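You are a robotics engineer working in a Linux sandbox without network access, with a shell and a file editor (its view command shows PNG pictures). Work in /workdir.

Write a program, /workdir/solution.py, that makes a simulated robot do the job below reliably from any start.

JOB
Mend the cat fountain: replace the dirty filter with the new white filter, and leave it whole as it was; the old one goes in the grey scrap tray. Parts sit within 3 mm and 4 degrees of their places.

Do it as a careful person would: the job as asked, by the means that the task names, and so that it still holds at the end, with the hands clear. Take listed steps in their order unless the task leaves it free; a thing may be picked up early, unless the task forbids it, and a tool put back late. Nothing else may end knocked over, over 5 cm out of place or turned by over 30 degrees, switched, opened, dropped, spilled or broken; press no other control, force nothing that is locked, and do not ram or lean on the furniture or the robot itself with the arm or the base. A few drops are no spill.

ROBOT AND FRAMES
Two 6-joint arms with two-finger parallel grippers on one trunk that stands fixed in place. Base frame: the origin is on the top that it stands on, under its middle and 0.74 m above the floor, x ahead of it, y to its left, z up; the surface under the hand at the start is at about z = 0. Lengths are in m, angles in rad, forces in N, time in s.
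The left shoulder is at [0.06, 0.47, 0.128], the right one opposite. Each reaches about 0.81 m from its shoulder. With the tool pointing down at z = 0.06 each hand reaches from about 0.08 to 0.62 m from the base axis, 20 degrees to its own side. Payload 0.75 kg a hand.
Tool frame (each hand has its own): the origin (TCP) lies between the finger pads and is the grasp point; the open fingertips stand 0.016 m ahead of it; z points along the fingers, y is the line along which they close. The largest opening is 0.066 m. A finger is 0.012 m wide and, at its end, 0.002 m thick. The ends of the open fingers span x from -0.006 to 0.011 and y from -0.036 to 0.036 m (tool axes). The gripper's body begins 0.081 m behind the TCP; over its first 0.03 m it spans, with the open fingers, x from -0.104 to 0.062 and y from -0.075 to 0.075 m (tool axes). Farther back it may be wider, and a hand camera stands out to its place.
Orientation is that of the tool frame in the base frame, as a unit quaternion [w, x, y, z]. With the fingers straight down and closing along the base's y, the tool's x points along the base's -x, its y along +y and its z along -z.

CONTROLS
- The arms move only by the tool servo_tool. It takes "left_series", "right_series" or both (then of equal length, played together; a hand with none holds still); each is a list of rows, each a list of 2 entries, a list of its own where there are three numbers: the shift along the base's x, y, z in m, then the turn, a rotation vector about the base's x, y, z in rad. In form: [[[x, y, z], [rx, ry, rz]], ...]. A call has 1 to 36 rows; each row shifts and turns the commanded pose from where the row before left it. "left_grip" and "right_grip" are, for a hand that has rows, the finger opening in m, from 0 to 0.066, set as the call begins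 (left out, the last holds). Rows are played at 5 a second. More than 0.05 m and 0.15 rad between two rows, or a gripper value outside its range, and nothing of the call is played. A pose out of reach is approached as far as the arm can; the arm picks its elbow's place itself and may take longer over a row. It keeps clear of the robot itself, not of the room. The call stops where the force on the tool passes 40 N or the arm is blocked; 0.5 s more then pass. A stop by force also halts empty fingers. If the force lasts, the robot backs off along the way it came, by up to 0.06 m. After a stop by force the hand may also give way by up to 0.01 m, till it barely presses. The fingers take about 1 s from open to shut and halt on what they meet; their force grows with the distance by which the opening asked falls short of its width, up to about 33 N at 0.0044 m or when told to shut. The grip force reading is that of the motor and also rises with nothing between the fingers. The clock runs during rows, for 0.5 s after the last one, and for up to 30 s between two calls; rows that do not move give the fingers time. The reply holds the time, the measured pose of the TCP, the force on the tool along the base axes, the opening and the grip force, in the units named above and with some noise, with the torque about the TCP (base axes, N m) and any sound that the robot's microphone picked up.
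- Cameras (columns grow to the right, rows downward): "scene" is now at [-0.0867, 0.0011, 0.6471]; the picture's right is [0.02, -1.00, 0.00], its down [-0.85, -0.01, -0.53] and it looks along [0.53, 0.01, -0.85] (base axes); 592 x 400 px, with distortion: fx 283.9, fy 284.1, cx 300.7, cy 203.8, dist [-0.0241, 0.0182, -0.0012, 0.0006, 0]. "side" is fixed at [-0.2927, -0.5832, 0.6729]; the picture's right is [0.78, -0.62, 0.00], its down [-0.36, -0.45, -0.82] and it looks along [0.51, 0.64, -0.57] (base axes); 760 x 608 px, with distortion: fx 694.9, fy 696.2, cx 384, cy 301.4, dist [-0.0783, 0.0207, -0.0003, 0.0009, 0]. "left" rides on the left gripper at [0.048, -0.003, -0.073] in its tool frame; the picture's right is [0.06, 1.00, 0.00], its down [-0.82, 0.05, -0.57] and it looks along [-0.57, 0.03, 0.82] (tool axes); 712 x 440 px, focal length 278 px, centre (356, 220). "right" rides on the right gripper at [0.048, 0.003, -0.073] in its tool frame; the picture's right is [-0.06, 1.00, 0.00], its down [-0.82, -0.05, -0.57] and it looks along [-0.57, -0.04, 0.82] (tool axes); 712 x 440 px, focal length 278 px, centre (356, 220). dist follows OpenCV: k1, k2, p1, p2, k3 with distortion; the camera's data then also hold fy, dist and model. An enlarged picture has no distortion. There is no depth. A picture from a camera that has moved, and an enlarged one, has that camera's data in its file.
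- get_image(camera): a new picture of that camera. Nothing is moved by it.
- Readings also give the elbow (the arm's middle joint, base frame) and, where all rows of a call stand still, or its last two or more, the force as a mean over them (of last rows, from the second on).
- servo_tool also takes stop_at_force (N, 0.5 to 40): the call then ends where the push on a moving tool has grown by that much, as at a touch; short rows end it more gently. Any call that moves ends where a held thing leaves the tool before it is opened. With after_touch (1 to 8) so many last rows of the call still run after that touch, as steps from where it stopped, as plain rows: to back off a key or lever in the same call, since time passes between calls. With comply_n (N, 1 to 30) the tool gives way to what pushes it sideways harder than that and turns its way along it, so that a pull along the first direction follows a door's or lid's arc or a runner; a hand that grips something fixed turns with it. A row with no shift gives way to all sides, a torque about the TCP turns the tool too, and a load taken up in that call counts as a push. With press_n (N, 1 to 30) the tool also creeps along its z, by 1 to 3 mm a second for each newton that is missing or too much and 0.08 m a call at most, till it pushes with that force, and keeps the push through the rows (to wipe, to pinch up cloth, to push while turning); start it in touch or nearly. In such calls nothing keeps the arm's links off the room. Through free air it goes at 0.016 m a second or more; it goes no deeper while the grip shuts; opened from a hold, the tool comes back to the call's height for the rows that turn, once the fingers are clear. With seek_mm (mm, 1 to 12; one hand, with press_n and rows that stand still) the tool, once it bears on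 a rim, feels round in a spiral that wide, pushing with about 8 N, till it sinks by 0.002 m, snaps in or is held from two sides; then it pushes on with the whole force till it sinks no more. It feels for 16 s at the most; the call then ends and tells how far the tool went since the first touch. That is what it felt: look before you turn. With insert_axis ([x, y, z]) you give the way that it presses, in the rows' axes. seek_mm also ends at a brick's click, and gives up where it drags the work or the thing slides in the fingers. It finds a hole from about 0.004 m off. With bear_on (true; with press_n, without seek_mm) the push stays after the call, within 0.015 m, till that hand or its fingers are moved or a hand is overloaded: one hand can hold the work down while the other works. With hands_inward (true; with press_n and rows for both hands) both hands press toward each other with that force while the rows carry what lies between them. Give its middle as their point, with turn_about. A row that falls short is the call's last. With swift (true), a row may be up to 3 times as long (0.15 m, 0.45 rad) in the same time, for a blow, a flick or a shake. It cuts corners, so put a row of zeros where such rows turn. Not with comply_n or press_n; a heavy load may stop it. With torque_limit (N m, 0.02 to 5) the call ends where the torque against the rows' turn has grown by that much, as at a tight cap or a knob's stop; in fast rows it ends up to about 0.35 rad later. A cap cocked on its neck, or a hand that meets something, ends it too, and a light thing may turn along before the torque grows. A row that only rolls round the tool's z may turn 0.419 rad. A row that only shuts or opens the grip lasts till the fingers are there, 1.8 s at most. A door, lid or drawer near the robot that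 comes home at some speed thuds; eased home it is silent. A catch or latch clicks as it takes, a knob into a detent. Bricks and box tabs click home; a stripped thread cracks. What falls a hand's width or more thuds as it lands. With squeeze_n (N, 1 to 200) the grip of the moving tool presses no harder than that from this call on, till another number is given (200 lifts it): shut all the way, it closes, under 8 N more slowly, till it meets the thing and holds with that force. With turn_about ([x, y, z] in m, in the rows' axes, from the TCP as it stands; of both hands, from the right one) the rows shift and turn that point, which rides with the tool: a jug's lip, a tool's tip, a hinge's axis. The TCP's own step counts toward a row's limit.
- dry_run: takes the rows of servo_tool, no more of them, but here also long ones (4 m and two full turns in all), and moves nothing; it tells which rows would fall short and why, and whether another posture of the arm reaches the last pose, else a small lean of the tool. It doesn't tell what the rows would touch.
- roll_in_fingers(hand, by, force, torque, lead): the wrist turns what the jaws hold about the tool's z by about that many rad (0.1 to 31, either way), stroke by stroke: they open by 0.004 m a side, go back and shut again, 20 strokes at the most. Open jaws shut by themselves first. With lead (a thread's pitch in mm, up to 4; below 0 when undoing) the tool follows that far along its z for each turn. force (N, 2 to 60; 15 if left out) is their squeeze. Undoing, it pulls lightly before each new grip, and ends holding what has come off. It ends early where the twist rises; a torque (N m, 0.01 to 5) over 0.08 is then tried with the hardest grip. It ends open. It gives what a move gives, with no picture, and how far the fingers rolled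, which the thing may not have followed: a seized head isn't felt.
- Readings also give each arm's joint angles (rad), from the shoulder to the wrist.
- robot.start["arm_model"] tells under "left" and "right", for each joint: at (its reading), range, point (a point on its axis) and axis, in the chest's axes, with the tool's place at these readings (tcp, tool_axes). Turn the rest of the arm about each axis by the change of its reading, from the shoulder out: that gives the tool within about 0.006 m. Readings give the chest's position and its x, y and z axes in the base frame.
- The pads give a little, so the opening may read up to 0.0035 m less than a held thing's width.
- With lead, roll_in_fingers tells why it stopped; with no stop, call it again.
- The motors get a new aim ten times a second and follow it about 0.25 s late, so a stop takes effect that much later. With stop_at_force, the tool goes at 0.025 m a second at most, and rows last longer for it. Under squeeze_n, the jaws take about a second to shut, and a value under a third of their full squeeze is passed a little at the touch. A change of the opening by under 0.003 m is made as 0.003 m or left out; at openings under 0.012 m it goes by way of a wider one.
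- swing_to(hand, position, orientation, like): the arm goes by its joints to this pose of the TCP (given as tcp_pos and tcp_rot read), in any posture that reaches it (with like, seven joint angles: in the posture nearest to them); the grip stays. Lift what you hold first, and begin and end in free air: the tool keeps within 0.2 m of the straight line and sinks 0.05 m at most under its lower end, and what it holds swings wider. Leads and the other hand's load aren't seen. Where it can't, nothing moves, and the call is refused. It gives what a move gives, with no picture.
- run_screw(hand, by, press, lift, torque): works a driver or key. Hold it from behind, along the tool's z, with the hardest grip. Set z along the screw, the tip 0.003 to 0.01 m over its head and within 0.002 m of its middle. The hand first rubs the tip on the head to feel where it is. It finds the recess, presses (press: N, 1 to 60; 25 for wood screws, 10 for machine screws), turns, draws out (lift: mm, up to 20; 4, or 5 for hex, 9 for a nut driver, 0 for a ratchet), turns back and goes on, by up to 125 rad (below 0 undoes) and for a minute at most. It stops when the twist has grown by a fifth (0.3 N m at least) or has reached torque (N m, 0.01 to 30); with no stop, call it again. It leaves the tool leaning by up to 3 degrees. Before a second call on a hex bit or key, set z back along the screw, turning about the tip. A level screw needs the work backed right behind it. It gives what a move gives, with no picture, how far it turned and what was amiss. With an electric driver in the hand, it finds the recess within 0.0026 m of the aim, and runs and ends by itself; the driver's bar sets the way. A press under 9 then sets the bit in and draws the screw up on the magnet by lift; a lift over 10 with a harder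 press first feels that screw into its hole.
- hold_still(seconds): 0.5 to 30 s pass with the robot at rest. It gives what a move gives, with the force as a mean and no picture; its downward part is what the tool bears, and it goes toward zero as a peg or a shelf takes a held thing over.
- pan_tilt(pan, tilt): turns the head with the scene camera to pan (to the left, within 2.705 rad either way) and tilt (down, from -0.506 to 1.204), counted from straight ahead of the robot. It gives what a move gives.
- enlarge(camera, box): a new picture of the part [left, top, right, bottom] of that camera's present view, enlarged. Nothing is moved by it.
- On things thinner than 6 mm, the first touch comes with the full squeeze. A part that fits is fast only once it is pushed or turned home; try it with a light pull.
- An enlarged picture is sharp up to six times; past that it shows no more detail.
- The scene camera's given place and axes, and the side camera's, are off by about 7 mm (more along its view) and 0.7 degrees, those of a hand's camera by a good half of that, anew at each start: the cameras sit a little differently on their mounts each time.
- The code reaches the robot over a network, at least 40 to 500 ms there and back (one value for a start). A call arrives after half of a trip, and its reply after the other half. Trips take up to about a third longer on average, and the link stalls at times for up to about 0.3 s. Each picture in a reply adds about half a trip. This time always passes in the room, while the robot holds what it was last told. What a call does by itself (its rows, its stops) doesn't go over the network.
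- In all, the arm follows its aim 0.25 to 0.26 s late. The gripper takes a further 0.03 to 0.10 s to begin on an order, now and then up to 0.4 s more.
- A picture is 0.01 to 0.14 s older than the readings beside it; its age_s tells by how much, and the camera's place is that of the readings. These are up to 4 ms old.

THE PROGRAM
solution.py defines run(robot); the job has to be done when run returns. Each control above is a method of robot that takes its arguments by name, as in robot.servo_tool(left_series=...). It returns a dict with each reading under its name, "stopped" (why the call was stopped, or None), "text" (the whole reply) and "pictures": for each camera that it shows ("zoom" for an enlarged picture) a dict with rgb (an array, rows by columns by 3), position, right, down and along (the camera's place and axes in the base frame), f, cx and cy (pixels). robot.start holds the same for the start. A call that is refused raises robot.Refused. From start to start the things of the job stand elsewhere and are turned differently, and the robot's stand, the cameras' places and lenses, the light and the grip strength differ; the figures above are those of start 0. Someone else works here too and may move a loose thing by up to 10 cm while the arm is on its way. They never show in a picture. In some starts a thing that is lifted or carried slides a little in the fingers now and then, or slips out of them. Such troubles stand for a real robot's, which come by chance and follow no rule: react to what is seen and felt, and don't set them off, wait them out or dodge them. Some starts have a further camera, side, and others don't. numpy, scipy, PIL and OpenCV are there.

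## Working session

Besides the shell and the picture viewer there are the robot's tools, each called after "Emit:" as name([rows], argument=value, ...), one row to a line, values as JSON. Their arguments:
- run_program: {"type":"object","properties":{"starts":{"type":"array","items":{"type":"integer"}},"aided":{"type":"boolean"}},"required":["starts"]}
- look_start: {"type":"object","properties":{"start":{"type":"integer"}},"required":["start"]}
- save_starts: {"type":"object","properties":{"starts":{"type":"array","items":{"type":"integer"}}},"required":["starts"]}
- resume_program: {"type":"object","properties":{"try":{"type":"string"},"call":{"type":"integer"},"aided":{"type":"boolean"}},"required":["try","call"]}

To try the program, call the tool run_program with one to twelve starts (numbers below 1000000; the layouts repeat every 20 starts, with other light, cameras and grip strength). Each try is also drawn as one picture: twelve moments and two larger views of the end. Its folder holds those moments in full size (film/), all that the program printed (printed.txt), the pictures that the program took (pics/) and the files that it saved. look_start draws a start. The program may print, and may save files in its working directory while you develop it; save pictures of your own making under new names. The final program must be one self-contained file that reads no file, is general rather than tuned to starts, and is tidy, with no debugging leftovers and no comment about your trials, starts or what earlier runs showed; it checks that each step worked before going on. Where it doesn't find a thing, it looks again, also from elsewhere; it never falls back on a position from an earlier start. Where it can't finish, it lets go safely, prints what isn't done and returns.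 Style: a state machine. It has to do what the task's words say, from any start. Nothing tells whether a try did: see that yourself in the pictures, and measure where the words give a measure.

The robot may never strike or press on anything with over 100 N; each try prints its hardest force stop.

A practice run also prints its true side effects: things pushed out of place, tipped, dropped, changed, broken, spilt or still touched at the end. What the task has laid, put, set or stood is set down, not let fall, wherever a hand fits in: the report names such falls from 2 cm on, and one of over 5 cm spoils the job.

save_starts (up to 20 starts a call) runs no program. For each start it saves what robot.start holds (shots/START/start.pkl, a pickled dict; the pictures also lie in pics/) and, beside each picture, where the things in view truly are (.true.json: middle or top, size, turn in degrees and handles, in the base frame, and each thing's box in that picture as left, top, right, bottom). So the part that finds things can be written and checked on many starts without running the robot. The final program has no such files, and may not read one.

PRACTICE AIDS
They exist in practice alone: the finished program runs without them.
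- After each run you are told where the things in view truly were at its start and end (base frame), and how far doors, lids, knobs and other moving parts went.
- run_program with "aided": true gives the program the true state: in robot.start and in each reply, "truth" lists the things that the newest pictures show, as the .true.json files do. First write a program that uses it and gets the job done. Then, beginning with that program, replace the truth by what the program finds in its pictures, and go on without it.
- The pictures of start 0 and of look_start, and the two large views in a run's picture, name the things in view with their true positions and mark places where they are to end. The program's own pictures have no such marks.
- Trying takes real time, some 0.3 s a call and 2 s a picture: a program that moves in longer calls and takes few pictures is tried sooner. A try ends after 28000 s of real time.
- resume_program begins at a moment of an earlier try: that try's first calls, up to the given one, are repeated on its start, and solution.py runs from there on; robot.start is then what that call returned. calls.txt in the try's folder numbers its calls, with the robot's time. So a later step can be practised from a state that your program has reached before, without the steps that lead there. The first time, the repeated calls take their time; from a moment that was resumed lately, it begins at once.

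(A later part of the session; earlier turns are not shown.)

```bash
cd /workdir; ls -la --time-style=full-iso runs/019_*/log.txt | cut -c30-; echo == 1; grep -A24 "SCRAP dirty" runs/019_start1/log.txt | grep -v step | cut -c1-190 | head -20;  tail -12 runs/019_start1/log.txt | cut -c1-190 | head -7; echo == 2; grep -B6 -A8 -m1 "^LIFT" runs/019_start2/log.txt | cut -c1-190; echo == 7;  grep -A200 "HOLD daisy" runs/019_start7/log.txt | grep -B200 -m1 "LIFT daisy" | cut -c1-200
```

```text
7 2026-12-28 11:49:19.880278946 +0000 runs/019_start1/log.txt
9 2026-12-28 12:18:33.322385855 +0000 runs/019_start2/log.txt
6 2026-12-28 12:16:23.482193206 +0000 runs/019_start4/log.txt
1 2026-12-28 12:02:18.845320435 +0000 runs/019_start7/log.txt
== 1
[304s #177] SCRAP dirty filter right lean 15 open 0.0267 dirty (264.0 23.0 151.5) y-89 t1
    #179 fit35 scene scrap d0.03 sh 0.89 n 85 at (312.7 -286.1 19.2) yaw 0 tilt 0.3 vsguess (-12.8 9.2 19.2) err (-8.3 -0.1 18.7) 0.1s
    #181 fit36 hand dirty d0.012 sh 1.00 n 63 at (313.8 -284.6 66.3) yaw -60 tilt 0.2 vsguess (0.1 0.1 -0.6) err (-2.2 2.4 1.8) 0.0s
    #183 sunk right off (-0.1 -0.3 0.5) ang [-0.2  0.   0.4] dirty (318.0 -285.0 47.5) y-119 t0 | tank (263.0 22.0 0.5) y-87 t0
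    #195 feel right reached -0.7 off (-0.1 1.6 -0.7) F [-3.6, -1.5, 20.2] dirty (317.0 -281.0 4.5) y-119 t0 | tank (263.0 22.0 0.5) y-87 t0
[342s #199] SURVEY dirty filter right lean 15 open 0.0657 dirty (316.0 -281.0 4.5) y-118 t0
    #203 fit37 scene tank d0.03 sh 0.94 n 209 at (257.6 21.4 14.2) yaw 3 tilt 0.1 vsguess (-9.2 -0.5 14.2) err (-5.4 -0.6 13.7) 0.0s
    #204 fit38 scene scrap d0.03 sh 1.00 n 96 at (312.8 -286.1 19.2) yaw 0 tilt 0.3 vsguess (-12.8 9.2 19.2) err (-8.2 -0.1 18.7) 0.0s
    #205 fit39 scene dirty d0.03 sh 0.53 n 100 at (318.7 -289.4 11.4) yaw -63 tilt 3.4 vsguess (2.6 -9.0 11.4) err (2.7 -8.4 6.9) 0.3s
    #206 fit40 scene dirty d0.03 sh 0.24 n 45 at (608.4 42.3 -8.6) yaw 8 tilt 0.4 vsguess (2.4 -1.7 -8.6) err (292.4 323.3 -13.1) 0.3s
    #207 fit41 scene dirty d0.03 sh 0.94 n 177 at (258.7 262.1 17.9) yaw 26 tilt 0.3 vsguess (-11.3 -9.9 17.9) err (-57.3 543.1 13.4) 0.1s
    #208 fit42 scene white d0.03 sh 0.94 n 177 at (259.2 262.5 17.0) yaw 26 tilt 0.3 vsguess (-9.4 -7.2 17.0) err (-7.8 0.5 16.5) 0.0s
    #209 fit43 scene dish d0.03 sh 0.91 n 276 at (91.5 161.5 16.3) yaw -15 tilt 0.3 vsguess (-4.7 -4.2 16.3) err (-8.5 -0.5 16.3) 0.0s
[349s #287] SURVEY dirty filter right lean 15 open 0.0657 dirty (316.0 -281.0 4.5) y-118 t0
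    #289 fit111 scene tank d0.03 sh 0.95 n 211 at (257.7 21.5 14.1) yaw 3 tilt 0.1 vsguess (-8.8 -0.7 14.1) err (-5.3 -0.5 13.6) 0.1s
    #290 fit112 scene scrap d0.03 sh 1.00 n 96 at (312.7 -286.0 19.3) yaw 0 tilt 0.3 vsguess (-12.9 9.3 19.3) err (-8.3 -0.0 18.8) 0.0s
    #291 fit113 scene dirty d0.03 sh 0.94 n 177 at (258.6 262.0 18.0) yaw 26 tilt 0.3 vsguess (-9.9 -7.6 18.0) err (-57.4 543.0 13.5) 0.0s
    #292 fit114 scene white d0.03 sh 0.94 n 176 at (259.2 262.5 17.0) yaw 26 tilt 0.3 vsguess (-9.3 -7.2 17.0) err (-7.8 0.5 16.5) 0.1s
    #293 fit115 scene dish d0.03 sh 0.91 n 276 at (91.5 161.5 16.3) yaw -15 tilt 0.3 vsguess (-4.6 -4.3 16.3) err (-8.5 -0.5 16.3) 0.0s
    #294 fit116 scene daisy d0.03 sh 0.99 n 83 at (143.1 -142.3 19.7) yaw 12 tilt 0.2 vsguess (-7.3 4.5 19.7) err (-8.9 -0.3 19.7) 0.1s
== 2
        step #355 z 33.1 off (-0.7 -0.5 -0.5) F [-0.5, 0.9, 2.8] daisy (142.0 -123.0 0.0) y-90 t0
        step #356 z 29.1 off (-0.8 -1.3 -0.6) F [1.5, 1.1, 2.9] daisy (142.0 -123.0 0.0) y-90 t0
    #356 feel right reached None off (-0.8 -1.3 -0.6) F [1.5, 1.1, 2.9] daisy (142.0 -123.0 0.0) y-90 t0 | tank (286.0 12.0 0.5) y-101 t0
    #358 fit75 hand daisy d0.012 sh 0.56 n 47 at (149.2 -128.3 -2.7) yaw 2 tilt 0.9 vsguess (0.7 1.3 1.0) err (7.2 -5.3 -2.7) 0.4s
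[565s #358] LIFT daisy right lean 15 open 0.0248 daisy (142.0 -123.0 0.0) y-90 t0
    #360 fit76 hand daisy d0.012 sh 0.49 n 38 at (150.3 -126.4 161.4) yaw 1 tilt 2.1 vsguess (0.3 0.6 -0.1) err (8.3 -4.4 -2.6) 0.4s
LIFT: the daisy does not show in the fingers
[571s #360] RECOVER daisy right lean 15 open 0.0248 daisy (142.0 -122.0 164.0) y-89 t0
[573s #361] LIFT daisy right lean 15 open 0.0248 daisy (142.0 -122.0 164.0) y-90 t0
    #363 fit77 hand daisy d0.012 sh 0.48 n 36 at (150.5 -127.7 166.1) yaw 0 tilt 2.1 vsguess (0.2 0.5 0.3) err (9.5 -4.7 -2.9) 0.4s
LIFT: the daisy does not show in the fingers
[574s #363] RECOVER daisy right lean 15 open 0.0248 daisy (141.0 -123.0 169.0) y-90 t0
[576s #364] LIFT daisy right lean 15 open 0.0248 daisy (141.0 -123.0 169.0) y-90 t1
    #366 fit78 hand daisy d0.012 sh 0.53 n 40 at (150.7 -125.6 173.1) yaw 0 tilt 3.5 vsguess (0.1 0.2 0.7) err (8.7 -4.6 -1.9) 0.3s
[577s #366] PARK daisy right lean 15 open 0.0248 daisy (142.0 -121.0 175.0) y-90 t1
== 7
[11s #10] HOLD daisy left lean 15 open 0.0659 daisy (220.0 60.0 117.0) y-81 t0
    #13 fit3 hand dish d0.07 sh 0.91 n 267 at (216.0 54.2 76.1) yaw -5 tilt 2.5 vsguess (-5.2 -8.5 -4.9) err (-4.0 -5.8 -4.9) 0.1s
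    #16 sunk right off (3.5 -4.8 -5.0) ang [-2.1 -0.4 -1.4] daisy (220.0 60.0 117.0) y-81 t0 | tank (220.0 60.0 0.5) y-81 t0
    #17 fit4 hand dish d0.015 sh 0.93 n 235 at (220.6 56.3 78.3) yaw -5 tilt 0.0 vsguess (-0.3 0.2 1.1) err (0.6 -3.7 -2.7) 0.0s
    #20 sunk right off (2.8 -4.3 -5.1) ang [-1.8 -0.  -1.1] daisy (220.0 60.0 117.0) y-81 t0 | tank (220.0 60.0 0.5) y-81 t0
    #21 fit5 hand dish d0.015 sh 0.94 n 233 at (220.8 56.4 78.6) yaw -5 tilt 0.0 vsguess (0.2 0.1 0.3) err (0.8 -3.6 -2.4) 0.1s
    #24 sunk right off (3.0 -2.6 -3.9) ang [-1.4 -0.3 -0.8] daisy (220.0 60.0 117.0) y-81 t0 | tank (220.0 60.0 0.5) y-81 t0
    #25 fit6 hand dish d0.015 sh 0.92 n 228 at (220.7 56.3 78.4) yaw -5 tilt 0.0 vsguess (-0.1 -0.0 -0.2) err (0.7 -3.7 -2.6) 0.0s
    #26 sunk right off (2.8 -2.3 -3.9) ang [-1.3 -0.1 -0.8] daisy (220.0 60.0 117.0) y-81 t0 | tank (220.0 60.0 0.5) y-81 t0
        step #27 z 136.7 off (1.7 -3.5 -3.5) F [0.9, -0.4, 2.6] daisy (220.0 60.0 117.0) y-81 t0
        step #28 z 128.7 off (1.4 -3.6 -2.9) F [1.2, 0.6, 1.8] daisy (220.0 60.0 117.0) y-81 t0
        step #29 z 120.7 off (1.6 -3.2 -4.5) F [0.5, -0.2, 1.9] daisy (220.0 60.0 117.0) y-81 t0
        step #30 z 113.7 off (2.4 -3.1 -3.2) F [0.1, 1.0, 2.2] daisy (220.0 60.0 117.0) y-81 t0
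        step #31 z 108.7 off (1.8 -3.5 -2.4) F [1.2, 0.8, 1.9] daisy (220.0 60.0 117.0) y-81 t0
        step #32 z 105.7 off (3.1 -2.7 -1.3) F [0.2, -1.9, 2.2] daisy (220.0 60.0 117.0) y-81 t0
        step #33 z 102.7 off (2.7 -2.4 1.2) F [0.3, 1.8, 6.1] daisy (220.0 60.0 117.0) y-81 t0
        step #34 z 99.7 off (3.5 -1.3 4.3) F [0.0, 1.2, 9.0] daisy (220.0 60.0 117.0) y-81 t0
        step #35 z 96.7 off (4.4 -1.2 7.1) F [1.7, 1.8, 10.8] daisy (220.0 60.0 117.0) y-81 t0
    #35 feel right reached 4.1 off (4.4 -1.2 4.1) F [1.7, 1.8, 10.8] daisy (220.0 60.0 117.0) y-81 t0 | tank (220.0 60.0 0.5) y-81 t0
      push right (227.3 25.1 103.8) F [1.1, 2.7, 13.9] daisy (220.0 60.0 117.0) y-81 t0 | dish (220.0 60.0 81.0) y-81 t0 | tank (220.0 60.0 0.5) y-81 t0
      push right (226.7 25.1 103.7) F [-0.1, 1.5, 16.8] daisy (220.0 60.0 117.0) y-81 t0 | dish (220.0 60.0 81.0) y-81 t0 | tank (220.0 60.0 0.5) y-81 t0
[51s #37] TAKE daisy left lean 15 open 0.0659 daisy (220.0 60.0 117.0) y-81 t0
    #39 fit7 hand dish d0.07 sh 0.81 n 202 at (228.4 52.5 81.4) yaw -9 tilt 4.2 vsguess (7.3 -10.1 0.4) err (8.4 -7.5 0.4) 0.1s
    #42 sunk left off (1.1 -0.4 2.6) ang [-0.  -0.2  0.2] daisy (220.0 60.0 117.0) y-81 t0 | tank (220.0 60.0 0.5) y-81 t0
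    #43 fit8 hand dish d0.015 sh 0.90 n 153 at (219.9 52.9 80.6) yaw -10 tilt 0.1 vsguess (1.9 0.6 1.1) err (-0.1 -7.1 -0.4) 0.0s
    #45 sunk left off (0.2 0.4 -0.4) ang [-0.4 -0.4 -0.2] daisy (220.0 60.0 117.0) y-81 t0 | tank (220.0 60.0 0.5) y-81 t0
        step #46 z 164.3 off (0.5 -1.0 -0.5) F [0.5, -0.7, 3.4] daisy (220.0 60.0 117.0) y-81 t0
        step #47 z 157.3 off (0.2 -0.5 1.3) F [1.2, -0.6, 2.8] daisy (220.0 60.0 117.0) y-81 t0
        step #48 z 152.3 off (0.2 -0.2 -0.2) F [0.3, 0.1, 1.5] daisy (220.0 60.0 117.0) y-81 t0
        step #49 z 148.3 off (-0.1 0.0 -0.0) F [0.7, -2.0, 3.6] daisy (220.0 60.0 117.0) y-81 t0
    #49 feel left reached None off (-0.1 0.0 -0.0) F [0.7, -2.0, 3.6] daisy (220.0 60.0 117.0) y-81 t0 | tank (220.0 60.0 0.5) y-81 t0
    #51 fit9 hand daisy d0.012 sh 0.71 n 45 at (219.6 52.8 117.9) yaw 5 tilt 2.2 vsguess (0.5 0.8 2.0) err (-0.4 -7.2 0.9) 0.4s
[71s #51] UNCLIP daisy left lean 15 open 0.025 daisy (220.0 60.0 117.0) y-81 t0
      push left (219.1 52.2 147.7) F [-2.0, 0.5, -0.6] daisy (220.0 60.0 117.0) y-81 t0 | dish (220.0 60.0 81.0) y-81 t0 | tank (220.0 60.0 0.5) y-81 t0
      push left (219.2 52.2 147.7) F [-0.8, 0.4, -6.1] daisy (220.0 60.0 117.0) y-81 t0 | dish (220.0 60.0 81.0) y-81 t0 | tank (220.0 60.0 0.5) y-81 t0
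      push left (219.2 52.2 147.7) F [-1.0, -0.7, -5.2] daisy (220.0 60.0 117.0) y-81 t0 | dish (220.0 60.0 81.0) y-81 t0 | tank (220.0 60.0 0.5) y-81 t0
      push left (219.2 52.2 147.7) F [0.3, -2.0, -12.2] daisy (220.0 60.0 117.0) y-81 t0 | dish (220.0 60.0 81.0) y-81 t0 | tank (220.0 60.0 0.5) y-81 t0
      push left (219.4 52.9 147.7) F [-0.2, -1.2, -16.5] daisy (221.0 60.0 117.0) y-81 t0 | dish (221.0 60.0 81.0) y-80 t0 | tank (221.0 60.0 0.5) y-80 t0
      push left (219.7 53.2 147.7) F [-0.9, 0.8, -13.5] daisy (221.0 61.0 117.0) y-81 t0 | dish (221.0 61.0 81.0) y-80 t0 | tank (221.0 61.0 0.5) y-80 t0
      push left (220.1 54.1 148.0) F [-1.0, 0.4, -18.1] daisy (221.0 62.0 117.0) y-81 t0 | dish (221.0 62.0 81.0) y-79 t0 | tank (221.0 62.0 0.5) y-79 t0
    #59 heard pop
      push left (220.0 54.8 150.6) F [-2.6, 6.0, -5.0] daisy (221.0 63.0 120.0) y-80 t0 | dish (221.0 63.0 81.0) y-79 t0 | tank (221.0 63.0 0.5) y-79 t0
        step #60 z 182.7 off (-1.0 1.9 -4.8) F [-0.1, -0.9, -4.9] daisy (219.0 62.0 147.0) y-80 t1
    #61 fit10 hand daisy d0.012 sh 0.73 n 41 at (218.3 54.9 147.3) yaw 6 tilt 1.2 vsguess (-0.0 0.0 -0.9) err (-0.7 -7.1 0.3) 0.4s
[97s #66] LIFT daisy left lean 15 open 0.025 daisy (219.0 60.0 152.0) y-80 t1
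```

```bash
cd /workdir && ls && cat build.sh && wc -l src/* && cat src/00_head.py src/10_view.py
```

```text
build.sh
dev
pics
runs
shots
solution.py
src
start0
#!/bin/bash
cd /workdir
cat src/00_head.py src/10_view.py src/12_parts.py src/20_arm.py src/30_scene.py src/40_job.py > solution.py
[ "$1" = final ] || cat dev/wrap.py >> solution.py
python3 -c "import solution" && wc -l solution.py
   50 src/00_head.py
  217 src/10_view.py
  126 src/12_parts.py
  210 src/20_arm.py
   87 src/30_scene.py
  404 src/40_job.py
 1094 total
"""Mend the cat fountain: swap the dirty filter for the white one and rebuild it."""
from dataclasses import dataclass
from enum import Enum, auto
from functools import partial
from typing import Callable

import cv2
import numpy as np
from scipy import ndimage
from scipy.spatial.transform import Rotation

UP = np.array([0.0, 0.0, 1.0])
ZERO = np.zeros(3)


def turn(vector):
    return Rotation.from_rotvec(vector).as_matrix()


def turn_vector(matrix):
    return Rotation.from_matrix(matrix).as_rotvec()


def unit(v):
    return v / np.linalg.norm(v)


def flat(v):
    return np.array([v[0], v[1], 0.0])


def at_height(v, z):
    return np.array([v[0], v[1], z])


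def turn_between(a, b):
    """The smallest rotation that takes direction a to direction b."""
    axis = np.cross(a, b)
    size = np.linalg.norm(axis)
    return np.eye(3) if size < 1e-9 else turn(axis / size * np.arctan2(size, a @ b))


def wrap(angle, period=2 * np.pi):
    return (angle + period / 2) % period - period / 2


def tool_axes(heading, lean, roll=0.0):
    """Fingers down, tipped by lean towards heading, then rolled about themselves."""
    return turn(UP * heading) @ turn([0, -lean, 0]) @ np.diag([-1.0, 1.0, -1.0]) @ turn(UP * roll)



class Pose:
    """A place with axes. For a part: the middle of its foot, with z up its axis."""

    def __init__(self, pos, rot=np.eye(3)):
        self.pos, self.rot = np.array(pos, float), rot
        self.support = self.in_view = 0

    def __call__(self, local):
        return self.pos + np.asarray(local) @ self.rot.T

    def __matmul__(self, other):
        return Pose(self(other.pos), self.rot @ other.rot)

    def inverse(self):
        return Pose(-self.pos @ self.rot, self.rot.T)

    def local(self, point):
        return (point - self.pos) @ self.rot

    def shifted(self, shift):
        return Pose(self.pos + shift, self.rot)

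    def spun(self, angle):
        return Pose(self.pos, self.rot @ turn(UP * angle))

    def nudged(self, change):
        return Pose(self.pos + change[:3], turn(change[3:]) @ self.rot)

    @property
    def share(self):
        return min(self.support / max(self.in_view, 1), 1.0)

    @property
    def axis(self):
        return self.rot[:, 2]

    @property
    def tilt(self):
        return np.arccos(np.clip(self.axis[2], -1, 1))

    @property
    def yaw(self):
        level = turn_between(self.axis, UP) @ self.rot
        return np.arctan2(level[1, 0], level[0, 0])


def robot_mask(r, g, b):
    """The black shapes that reach in from the picture's border."""
    top = np.maximum(np.maximum(r, g), b)
    black = (top < 62) & (top - np.minimum(np.minimum(r, g), b) < 10 + 0.22 * top)
    labels = ndimage.label(cv2.morphologyEx(black.astype(np.uint8), cv2.MORPH_OPEN, np.ones((7, 7), np.uint8)))[0]
    border = np.setdiff1d(np.r_[labels[0], labels[-1], labels[:, 0], labels[:, -1]], 0)
    return cv2.dilate(np.isin(labels, border).astype(np.uint8), np.ones((7, 7), np.uint8))


CHANNELS = {
    "teal": lambda r, g, b: g - r,
    "white": lambda r, g, b: np.minimum(r, b),
    "yellow": lambda r, g, b: g - b,
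    "grey": lambda r, g, b: b - r,
    "slate": lambda r, g, b: -(r + 2 * np.abs(g - r)) / 4,
    "wood": lambda r, g, b: (r - b) / (r + b + 20),
    "light": lambda r, g, b: (r + g + b) / 3,
    "dark": lambda r, g, b: -(r + g + b) / 3,
    "robot": robot_mask,
}


def camera_of(picture):
    axes = np.array([picture["right"], picture["down"], picture["along"]], float)
    return Pose(picture["position"], Rotation.from_matrix(axes.T).as_matrix())


class View:
    """A picture with its camera."""

    def __init__(self, picture, camera=None):
        self.rgb = cv2.GaussianBlur(picture["rgb"].astype(np.float32), (0, 0), 0.6)
        self.size = np.array(self.rgb.shape[1::-1])
        self.camera = camera or camera_of(picture)
        self.focal = np.array([picture["f"], picture.get("fy", picture["f"])])
        self.centre = np.array([picture["cx"], picture["cy"]]) - 0.5
        self.distortion = np.array(picture.get("dist", np.zeros(5)), float)
        self._channels = {}

    def project(self, points):
        local = self.camera.local(points)
        xy = local[..., :2] / np.maximum(local[..., 2:], 1e-3)
        if self.distortion.any():
            k1, k2, p1, p2, k3 = self.distortion
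            x, y = xy[..., 0], xy[..., 1]
            r2 = np.minimum(x * x + y * y, 4.0)
            radial = 1 + r2 * (k1 + r2 * (k2 + r2 * k3))
            xy = np.stack([x * radial + 2 * p1 * x * y + p2 * (r2 + 2 * x * x),
                           y * radial + 2 * p2 * x * y + p1 * (r2 + 2 * y * y)], -1)
        return xy * self.focal + self.centre

    def within(self, pixels):
        return np.all((pixels > 2) & (pixels < self.size - 3), -1)

    def unhidden(self, pixels):
        return self.within(pixels) & (self.sample("robot", pixels) < 0.3)

    def sample(self, channel, pixels):
        """Values of a grey picture in which one material stands out."""
        if channel not in self._channels:
            self._channels[channel] = CHANNELS[channel](*np.moveaxis(self.rgb, -1, 0)).astype(np.float32)
        return ndimage.map_coordinates(self._channels[channel], np.moveaxis(pixels, -1, 0)[::-1],
                                       order=1, mode="nearest")

    def contrast(self, channels, inside, outside, cap):
        """How much more the points inside show of a material than those outside, from -1 to 1."""
        a, b = self.project(inside), self.project(outside)
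        step = np.max([self.sample(name, a) - self.sample(name, b) for name in channels.split()], 0)
        return np.clip(step / cap, -1, 1)


class Edges:
    """Points on edges of a part, each with the way along the edge and the way out of the material."""

    def __init__(self, channels, points, along, outward, contrast=8.0, reach=np.inf):
        self.channels, self.points, self.along, self.outward = channels, points, along, outward
        self.contrast, self.reach = contrast, reach

    def strength(self, view, pose, gap, shifts=ZERO):
        inside, outside = (pose(self.points + side * gap * self.outward) + shifts for side in (-1, 1))
        return view.contrast(self.channels, inside, outside, 3 * self.contrast).mean(-1)


def spokes_of(count):
    angles = np.arange(count) * 2 * np.pi / count
    return np.stack([np.cos(angles), np.sin(angles), 0 * angles], -1)


def circle(channels, radius, height, count, inward=False, **options):
    out = spokes_of(count)
    return Edges(channels, out * radius + UP * height, np.cross(UP, out), -out if inward else out, **options)


def disc_outline(channels, radius, bottom, top, eye, count, **options):
    """A disc's outline: the top edge where the wall faces away from the eye, else the bottom edge."""
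    edges = circle(channels, radius, top, count, **options)
    edges.points[edges.outward @ eye > radius, 2] = bottom
    return edges


def cylinder_sides(channels, radius, bottom, top, eye, count, **options):
    spread = np.arccos(radius / max(np.hypot(eye[0], eye[1]), radius))
    angles = np.repeat(np.arctan2(eye[1], eye[0]) + np.array([-spread, spread]), count)
    out = np.stack([np.cos(angles), np.sin(angles), 0 * angles], -1)
    heights = np.tile(np.linspace(bottom, top, count), 2)[:, None]
    return Edges(channels, out * radius + UP * heights, np.tile(UP, (2 * count, 1)), out, **options)


def radial_bars(channels, count, radii, half_width, height, **options):
    """Both sides of thin bars that run out from the middle."""
    out = np.repeat(spokes_of(count), 2 * len(radii), 0)
    side = np.cross(UP, out) * np.tile([1, -1], count * len(radii))[:, None]
    middle = out * np.tile(np.repeat(radii, 2), count)[:, None] + UP * height
    return Edges(channels, middle + side * half_width, out, side, **options)


def straight_edges(channels, lines, count, **options):
    """Edges from lines, each given by its two ends and the way out of the material."""
    first, last, outward = (np.repeat(column, count, 0) for column in np.moveaxis(np.array(lines, float), 1, 0))
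    shares = np.tile((np.arange(count) + 1) / (count + 1), len(lines))[:, None]
    return Edges(channels, first + shares * (last - first), last - first, outward, **options)


def find_edges(view, pose, edges, span):
    """Search across each predicted edge: gives the points, normals and pixels found, and how many are in view."""
    pixels = view.project(pose(edges.points))
    along = view.project(pose(edges.points + 1e-4 * edges.along)) - pixels
    outward = view.project(pose(edges.points + 1e-4 * edges.outward)) - pixels
    normals = along[:, ::-1] * [1, -1] / (np.linalg.norm(along, axis=1, keepdims=True) + 1e-12)
    normals *= np.where(np.sum(normals * outward, 1) < 0, -1, 1)[:, None]
    span = min(span, edges.reach)
    offsets = np.arange(-np.ceil(span) - 1.5, np.ceil(span) + 1.6, 0.5)
    track = pixels[:, None] + offsets[:, None] * normals[:, None]
    profiles = np.array([view.sample(name, track) for name in edges.channels.split()])
    fall, offsets = (profiles[..., :-4] - profiles[..., 4:]).max(0), offsets[2:-2]
    clear = view.unhidden(track[:, 2:-2])
    score = fall * clear * np.exp(-0.5 * (offsets / span) ** 2)
    rows, best = np.arange(len(pixels)), 1 + np.argmax(score[:, 1:-1], 1)
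    before, peak, after = fall[rows, best - 1], fall[rows, best], fall[rows, best + 1]
    shift = np.clip(0.5 * (before - after) / np.minimum(before - 2 * peak + after, -1e-6), -1.5, 1.5)
    found = pixels + (offsets[best] + 0.5 * shift)[:, None] * normals
    good = clear[rows, best] & (peak > edges.contrast)
    return edges.points[good], normals[good], found[good], int(clear[:, len(offsets) // 2].sum())


def fit_pose(view, model, pose, spans, axis, tilt_spread, height_spread):
    """Fit a part's pose to its edges with ever narrower searches, drawn towards an axis and its first height.

    The pose comes back with the counts of the edge points that are in view and of those that support it.
    """
    height = pose.pos[2]
    for span in spans:
        found = [find_edges(view, pose, edges, span) for edges in model(pose.local(view.camera.pos))]
        points, normals, pixels = (np.concatenate([f[i] for f in found]) for i in range(3))
        scale = max(0.25 * span, 0.6)

        def errors(p):
            priors = np.r_[np.cross(axis, p.axis) / tilt_spread, (p.pos[2] - height) / height_spread]
            return np.r_[np.sum((view.project(p(points)) - pixels) * normals, 1), priors * 2 * scale]

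        for _ in range(3):
            error = errors(pose)
            weight = np.r_[1 / np.sqrt(1 + (error[:-4] / scale) ** 2), np.ones(4)]
            jac = np.stack([errors(pose.nudged(1e-5 * e)) - error for e in np.eye(6)], 1) * weight[:, None] / 1e-5
            damping = np.diag([1e4] * 3 + [1e2] * 3) * scale ** 2
            pose = pose.nudged(-np.linalg.solve(jac.T @ jac + damping, jac.T @ (error * weight)))
    pose.support = int(np.sum(np.abs(errors(pose)[:-4]) < 1.2))
    pose.in_view = sum(f[3] for f in found)
    return pose
```

```bash
cd /workdir && cat src/12_parts.py src/20_arm.py
```

```text
def dish_model(eye):
    return [disc_outline("teal", 0.086, 0.0094, 0.018, eye, 96, contrast=12),
            radial_bars("dark", 24, [0.054, 0.060, 0.066], 0.00105, 0.011, reach=4),
            circle("dark", 0.05, 0.011, 24, inward=True, reach=4),
            circle("dark", 0.0702, 0.011, 24, reach=4),
            circle("dark", 0.0077, 0.034, 16, reach=4)]


def tank_model(eye):
    tip = circle("teal", 0.0022, 0.127, 16)
    far = np.argsort(tip.outward @ eye)[:6]
    return [circle("white", 0.0857, 0.0863, 96, contrast=6),
            circle("light", 0.0824, 0.0863, 96, inward=True, contrast=6, reach=4),
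            cylinder_sides("teal", 0.0068, 0.094, 0.111, eye, 12, contrast=15),
            Edges("teal", tip.points[far], tip.along[far], tip.outward[far], contrast=15)]


def filter_model(channels, eye):
    return [disc_outline(channels, 0.062, 0.0, 0.012, eye, 96, contrast=6),
            radial_bars("light", 6, np.linspace(0.03, 0.055, 5), 0.0012, 0.012, contrast=4, reach=3),
            circle("dark", 0.00765, 0.031, 32, reach=6)]


def daisy_model(eye):
    out = np.repeat(spokes_of(8), 7, 0)
    side = np.cross(UP, out)
    angles = np.tile(np.radians(np.linspace(-60, 60, 7)), 8)[:, None]
    normals = out * np.cos(angles) + side * np.sin(angles)
    petals = 0.0211 * out + 0.0076 * normals + 0.0092 * UP
    return [Edges("white", petals, np.cross(UP, normals), normals, contrast=10),
            cylinder_sides("yellow", 0.0133, 0.015, 0.021, eye, 6, contrast=15),
            circle("dark", 0.00285, 0.028, 16, contrast=5, reach=5)]


def tray_model(eye):
    lines = []
    for sign in (-1, 1):
        lines += [[[sign * 0.09, -0.08, 0.035], [sign * 0.09, 0.08, 0.035], [sign, 0, 0]],
                  [[-0.075, sign * 0.095, 0.035], [0.075, sign * 0.095, 0.035], [0, sign, 0]]]
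    return [straight_edges("grey light", lines, 24, contrast=8)]


@dataclass(eq=False)
class Part:
    """What the robot knows of a thing: its looks, and how it is gripped and seated."""

    name: str
    model: Callable      # its edges as seen from an eye in its own axes; the outline comes first
    radius: float
    blob: tuple          # colour channels, a radius inside, a radius outside, and their height
    period: float = 0.0  # the turn after which it looks the same
    pattern: int = 0     # which of its edges show that turn
    grip: float = 0.0    # height of the grip above its foot
    width: float = 0.0   # width between the fingers
    seat: float = 0.0    # height of its foot in the fountain

    def candidates(self, view, guess, distance, heights, count):
        """The places around a guess where a blob of the part's size and colour shows best."""
        channels, inner, outer, level = self.blob
        step = np.clip(distance / 12, 0.002, 0.006)
        line = np.arange(-distance, distance + 1e-6, step)
        shifts = np.stack(np.meshgrid(line, line, heights), -1).reshape(-1, 3)
        shifts = shifts[np.hypot(shifts[:, 0], shifts[:, 1]) < distance + step]
        inside, outside = (guess(spokes_of(32) * radius + UP * level) + shifts[:, None] for radius in (inner, outer))
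        clear = view.unhidden(view.project(inside)) & view.unhidden(view.project(outside))
        score = np.sum(view.contrast(channels, inside, outside, 40) * clear, 1) / (clear.sum(1) + 8)
        for _ in range(count):
            best = shifts[np.argmax(score)]
            yield guess.shifted(best)
            score[np.linalg.norm(shifts - best, axis=1) < 0.003 + 0.07 * distance] = -1

    def best_spin(self, view, pose):
        edges = self.model(pose.local(view.camera.pos))[self.pattern]
        spins = [pose.spun(share * self.period) for share in np.arange(-12, 12) / 24]
        return max(spins, key=lambda spun: edges.strength(view, spun, 0.0012))

    def refine(self, view, pose, tilt_spread, height_spread):
        """Fit the outline first, then the pattern's turn, then all edges."""
        pixels = view.focal[0] / np.linalg.norm(pose.pos - view.camera.pos)
        spans = np.maximum(pixels * self.radius * np.array([0.12, 0.07, 0.035]), 3)
        priors = (pose.axis, tilt_spread, height_spread)
        if self.period and self.pattern == 0:
            pose = self.best_spin(view, pose)
        pose = fit_pose(view, lambda eye: self.model(eye)[:1], pose, spans, *priors)
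        if self.period:
            pose = self.best_spin(view, pose)
        return fit_pose(view, self.model, pose, [spans[1], spans[2], 4, 3, 2], *priors)

    def locate(self, view, guess, distance, tilt_spread=0.06, height_spread=0.015):
        """The pose near a guess that fits a close view best."""
        fits = [fit_pose(view, self.model, guess, [8, 5, 4, 3, 2], guess.axis, tilt_spread, height_spread)]
        for start in self.candidates(view, guess, distance, np.linspace(-1, 1, 5) * height_spread, 14):
            if any(fit.share > 0.8 and fit.support > 50 for fit in fits):
                break
            fits.append(self.refine(view, start, tilt_spread, height_spread))
        return max(fits, key=lambda fit: fit.support * fit.share)


TANK = Part("tank", tank_model, 0.086, ("white", 0.080, 0.091, 0.086))
TRAY = Part("scrap tray", tray_model, 0.12, ("slate", 0.075, 0.135, 0.035), np.pi)
OLD = Part("dirty filter", partial(filter_model, "yellow teal"), 0.062, ("yellow teal", 0.057, 0.067, 0.009),
           np.pi / 3, 1, grip=0.0245, width=0.030, seat=0.054)
NEW = Part("white filter", partial(filter_model, "white"), 0.062, ("white", 0.057, 0.067, 0.008),
           np.pi / 3, 1, grip=0.0245, width=0.030, seat=0.054)
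DISH = Part("dish", dish_model, 0.086, ("teal", 0.081, 0.091, 0.013),
            np.pi / 12, 1, grip=0.026, width=0.034, seat=0.081)
DAISY = Part("daisy", daisy_model, 0.029, ("white", 0.021, 0.032, 0.01),
             np.pi / 4, 0, grip=0.0235, width=0.0265, seat=0.117)


def find_fingers(view):
    """How far the open fingers lie from where a hand camera's data put them, and how clearly they show."""
    lines = []
    for side in (-1, 1):
        near, far = [0.0092, side * 0.033, 0.016], [-0.0012, side * 0.033, 0.016]
        lines += [[near, far, [0, -side, 0]], [far, [-0.0109, side * 0.033, -0.04], [0, -side, 0]],
                  [near, [0.0161, side * 0.0384, -0.01], [1, 0, 0.3]]]
    edges, shift = straight_edges("dark", lines, 8, contrast=14), ZERO
    for step, count in ((0.002, 8), (0.0006, 4)):
        line = np.arange(-count, count + 1) * step
        shifts = shift + np.stack(np.meshgrid(line, line, line), -1).reshape(-1, 3)
        strength = edges.strength(view, Pose(ZERO), step, shifts[:, None])
        shift = shifts[np.argmax(strength)]
    return shift, strength.max()


class Setback(Exception):
    """A step did not work out."""


class Link:
    """The robot, with its latest readings and the sounds it has heard."""

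    def __init__(self, robot):
        self.robot, self.state, self.heard = robot, dict(robot.start), ""

    def call(self, control, **arguments):
        reply = getattr(self.robot, control)(**arguments)
        self.state.update(reply)
        self.heard += str(reply.get("heard") or "")
        return reply

    def picture(self, camera):
        return self.call("get_image", camera=camera)["pictures"][camera]


class Arm:
    """One arm with its camera, and moves that allow for its joints' friction and softness.

    Poses are those of the real hand: the read position, and the read axes turned by a skew that is
    learnt from seeing level things.
    """

    JOINTS = [0, 1, 3, 4, 5, 6]
    DEAD_BAND = np.array([0.0017, 0.016, 0.0055, 0.0012, 0.0027, 0.0025])
    STIFFNESS = np.array([145.0, 250.0, 400.0, 40.0, 90.0, 20.0])
    RESOLUTION = np.array([0.0005, 0.0012, 0.0012, 0.003, 0.002, 0.006])
    LINK, HAND, STRETCH = 0.303, 0.2, 0.592

    def __init__(self, link, name):
        self.link, self.name = link, name
        self.side = 1 if name == "left" else -1
        model = link.robot.start["arm_model"][name]
        chest = np.array(link.state["chest position"])
        self.home_joints = np.array(model["at"])[self.JOINTS]
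        self.points = np.array(model["point"])[self.JOINTS] + chest
        self.joint_axes = [unit(a) for a in np.array(model["axis"])[self.JOINTS]]
        self.home = Pose(model["tcp"] + chest, Rotation.from_matrix(np.array(model["tool_axes"]).T).as_matrix())
        self.shoulder = self.points[1]
        self.aim = self.read
        self.slack_down, self.slack_up = -self.DEAD_BAND, self.DEAD_BAND
        self.skew = np.eye(3)
        self.given_mount = self.mount = None
        self.way_back = []

    def reading(self, what):
        return self.link.state[f"{self.name}_{what}"]

    @property
    def read(self):
        return Pose(self.reading("tcp_pos"), Rotation.from_quat(np.roll(self.reading("tcp_rot"), -1)).as_matrix())

    @property
    def tool(self):
        return self.read @ Pose(ZERO, self.skew)

    @property
    def joints(self):
        return self.inverse(self.read, np.array(self.reading("joint angles"))[self.JOINTS])

    def forward(self, q):
        """The tool's pose and the Jacobian at joint angles q."""
        frame, axes, points = Pose(ZERO), [], []
        for axis, point, angle in zip(self.joint_axes, self.points, q - self.home_joints):
            axes.append(frame.rot @ axis)
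            points.append(frame(point))
            step = turn(axes[-1] * angle)
            frame = Pose(points[-1] - step @ points[-1], step) @ frame
        tool = frame @ self.home
        return tool, np.vstack([np.cross(axes, tool.pos - np.array(points)).T, np.transpose(axes)])

    def inverse(self, pose, q):
        for _ in range(25):
            tool, jac = self.forward(q)
            error = np.r_[pose.pos - tool.pos, turn_vector(pose.rot @ tool.rot.T)]
            if np.abs(error).max() < 2e-5:
                break
            q = q + np.clip(np.linalg.solve(jac.T @ jac + 1e-4 * np.eye(6), jac.T @ error), -0.4, 0.4)
        return q

    def heading_to(self, point):
        return np.arctan2(point[1] - self.shoulder[1], point[0] - self.shoulder[0])

    def distance_to(self, point):
        return np.linalg.norm(flat(point - self.shoulder))

    def reaches(self, pose):
        """Whether a pose leaves the elbow bent, and the wrist bent and clear of the shoulder."""
        wrist = pose.pos - self.HAND * pose.axis - self.shoulder
        distance, out = np.linalg.norm(wrist), np.linalg.norm(flat(wrist))
        if distance > self.STRETCH or out < 0.08 or wrist @ flat(pose.pos - self.shoulder) < 0:
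            return False
        slope = np.arctan2(wrist[2], out) - np.arccos(distance / (2 * self.LINK))
        forearm = flat(wrist) / out * np.cos(slope) + UP * np.sin(slope)
        return forearm @ pose.axis < np.cos(0.33) and pose.axis[2] < forearm[2]

    def drawn_in(self, pose):
        """The pose, moved towards the shoulder if it lies beyond the arm's stretch."""
        wrist = pose.pos - self.HAND * pose.axis - self.shoulder
        room = np.sqrt((self.STRETCH + 0.007) ** 2 - wrist[2] ** 2)
        return pose.shifted(flat(wrist) * min(room / np.linalg.norm(flat(wrist)) - 1, 0))

    def play(self, aims, **options):
        """Send commanded poses as rows."""
        rows = []
        for aim in aims:
            shift, spin = aim.pos - self.aim.pos, turn_vector(aim.rot @ self.aim.rot.T)
            parts = int(max(np.linalg.norm(shift) / 0.048, np.linalg.norm(spin) / 0.145)) + 1
            rows += [[(shift / parts).tolist(), (spin / parts).tolist()]] * parts
            self.aim = aim
        for first in range(0, len(rows), 36):
            reply = self.link.call("servo_tool", **{f"{self.name}_series": rows[first:first + 36]}, **options)
            if reply["stopped"]:
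                self.aim = self.read
                raise Setback(f"the {self.name} arm {reply['stopped']}")
        return reply

    def slack(self):
        """How far each joint's command lies beyond the joint."""
        q = self.joints
        return self.inverse(self.aim, q) - q

    def move(self, target, step=0.03, free=True, opening=None):
        """A straight move that eases out. In free air it learns the slack at which each joint slides."""
        start, first = self.read, self.joints
        shift, spin = target.pos - start.pos, turn_vector(target.rot @ self.skew.T @ start.rot.T)
        count = int(1.5 * max(np.linalg.norm(shift) / step, np.linalg.norm(spin) / 0.12)) + 1
        q, anchor, sense, slack, aims = first, first, np.zeros(6), self.slack(), []
        for share in 1 - np.linspace(1, 0, count + 1)[1:] ** 1.5:
            q = self.inverse(self.drawn_in(Pose(start.pos + share * shift, turn(share * spin) @ start.rot)), q)
            moving = np.abs(q - anchor) > self.RESOLUTION
            sense, anchor = np.where(moving, np.sign(q - anchor), sense), np.where(moving, q, anchor)
            slack = np.select([sense > 0, sense < 0], [self.slack_up, self.slack_down], slack)
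            aims.append(self.forward(q + slack)[0])
        self.play(aims + aims[-1:] * 2, **({} if opening is None else {f"{self.name}_grip": opening}))
        if free:
            change = np.clip(self.slack() - slack, -self.DEAD_BAND - 0.004, self.DEAD_BAND + 0.004) * np.abs(sense)
            width = self.slack_up - self.slack_down
            if np.linalg.norm(shift) < 0.04:
                wider = np.clip(width + change * sense, self.DEAD_BAND, 3 * self.DEAD_BAND) - width
            else:
                wider = np.zeros(6)
            self.slack_up = self.slack_up + change + wider * (sense < 0)
            self.slack_down = self.slack_down + change - wider * (sense > 0)

    def travel(self, target, height, **options):
        """Go up to a height, across, and down to the target."""
        here = self.tool
        if here.pos[2] < height - 0.01:
            self.move(Pose(at_height(here.pos, height), here.rot), step=0.02)
        if target.pos[2] < height - 0.01:
            self.move(Pose(at_height(target.pos, height), target.rot), **options)
        self.move(target, **options)

    def sink_to(self, target, heights):
        """Come down on a target by way of heights above it, so that the joints slide steadily at the end."""
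        for height in heights:
            self.move(target.shifted(UP * height), step=0.01)

    def feel_down(self, target, heights):
        """Sink through heights above a target till something bears the tool; gives the height reached, or None."""
        unborne = self.reading("force")[2]
        for height in heights:
            self.move(target.shifted(UP * height), step=0.006, free=False)
            reached = self.tool.pos[2] - target.pos[2]
            lag, push = reached - height, self.reading("force")[2] - unborne
            if lag > 0.0055 or (lag > 0.002 and push > 8):
                return reached
        return None

    def push(self, force, upright=0.0):
        """Add a force to what the tool exerts. With upright, that share of its give is kept to the force's line."""
        q = self.inverse(self.aim, self.joints)
        jac = self.forward(q)[1]
        give = jac @ (jac[:3].T @ force / self.STIFFNESS)
        straight = np.r_[force / (force @ np.linalg.solve(jac[:3] / self.STIFFNESS @ jac[:3].T, force)) * (force @ force), ZERO]
        change = (1 - upright) * give + upright * straight
        return self.play([self.aim.nudged(change * share) for share in (1 / 3, 2 / 3, 1)])

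    def relax(self):
        """Stop pressing."""
        self.play([self.forward(self.joints + (self.slack_up + self.slack_down) / 2)[0]] * 2)

    def grip(self, opening):
        self.play([self.aim], **{f"{self.name}_grip": opening})

    def calibrate(self):
        """Find the camera's real mount from where the open fingers show; tells whether they showed well."""
        picture = self.link.picture(self.name)
        self.given_mount = self.read.inverse() @ camera_of(picture)
        shift, clarity = find_fingers(View(picture, self.given_mount))
        self.mount = self.given_mount.shifted(-shift) if clarity > 0.7 else None
        return self.mount is not None

    def look(self):
        picture = self.link.picture(self.name)
        read = camera_of(picture) @ self.given_mount.inverse()
        return View(picture, read @ Pose(ZERO, self.skew) @ self.mount)

    def level_by(self, pose):
        """Correct the skew by a thing that is known to stand level; gives its corrected pose."""
        tool, righting = self.tool, turn_between(pose.axis, UP)
        self.skew = self.read.rot.T @ righting @ tool.rot
        return Pose(tool.pos + righting @ (pose.pos - tool.pos), righting @ pose.rot)
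```

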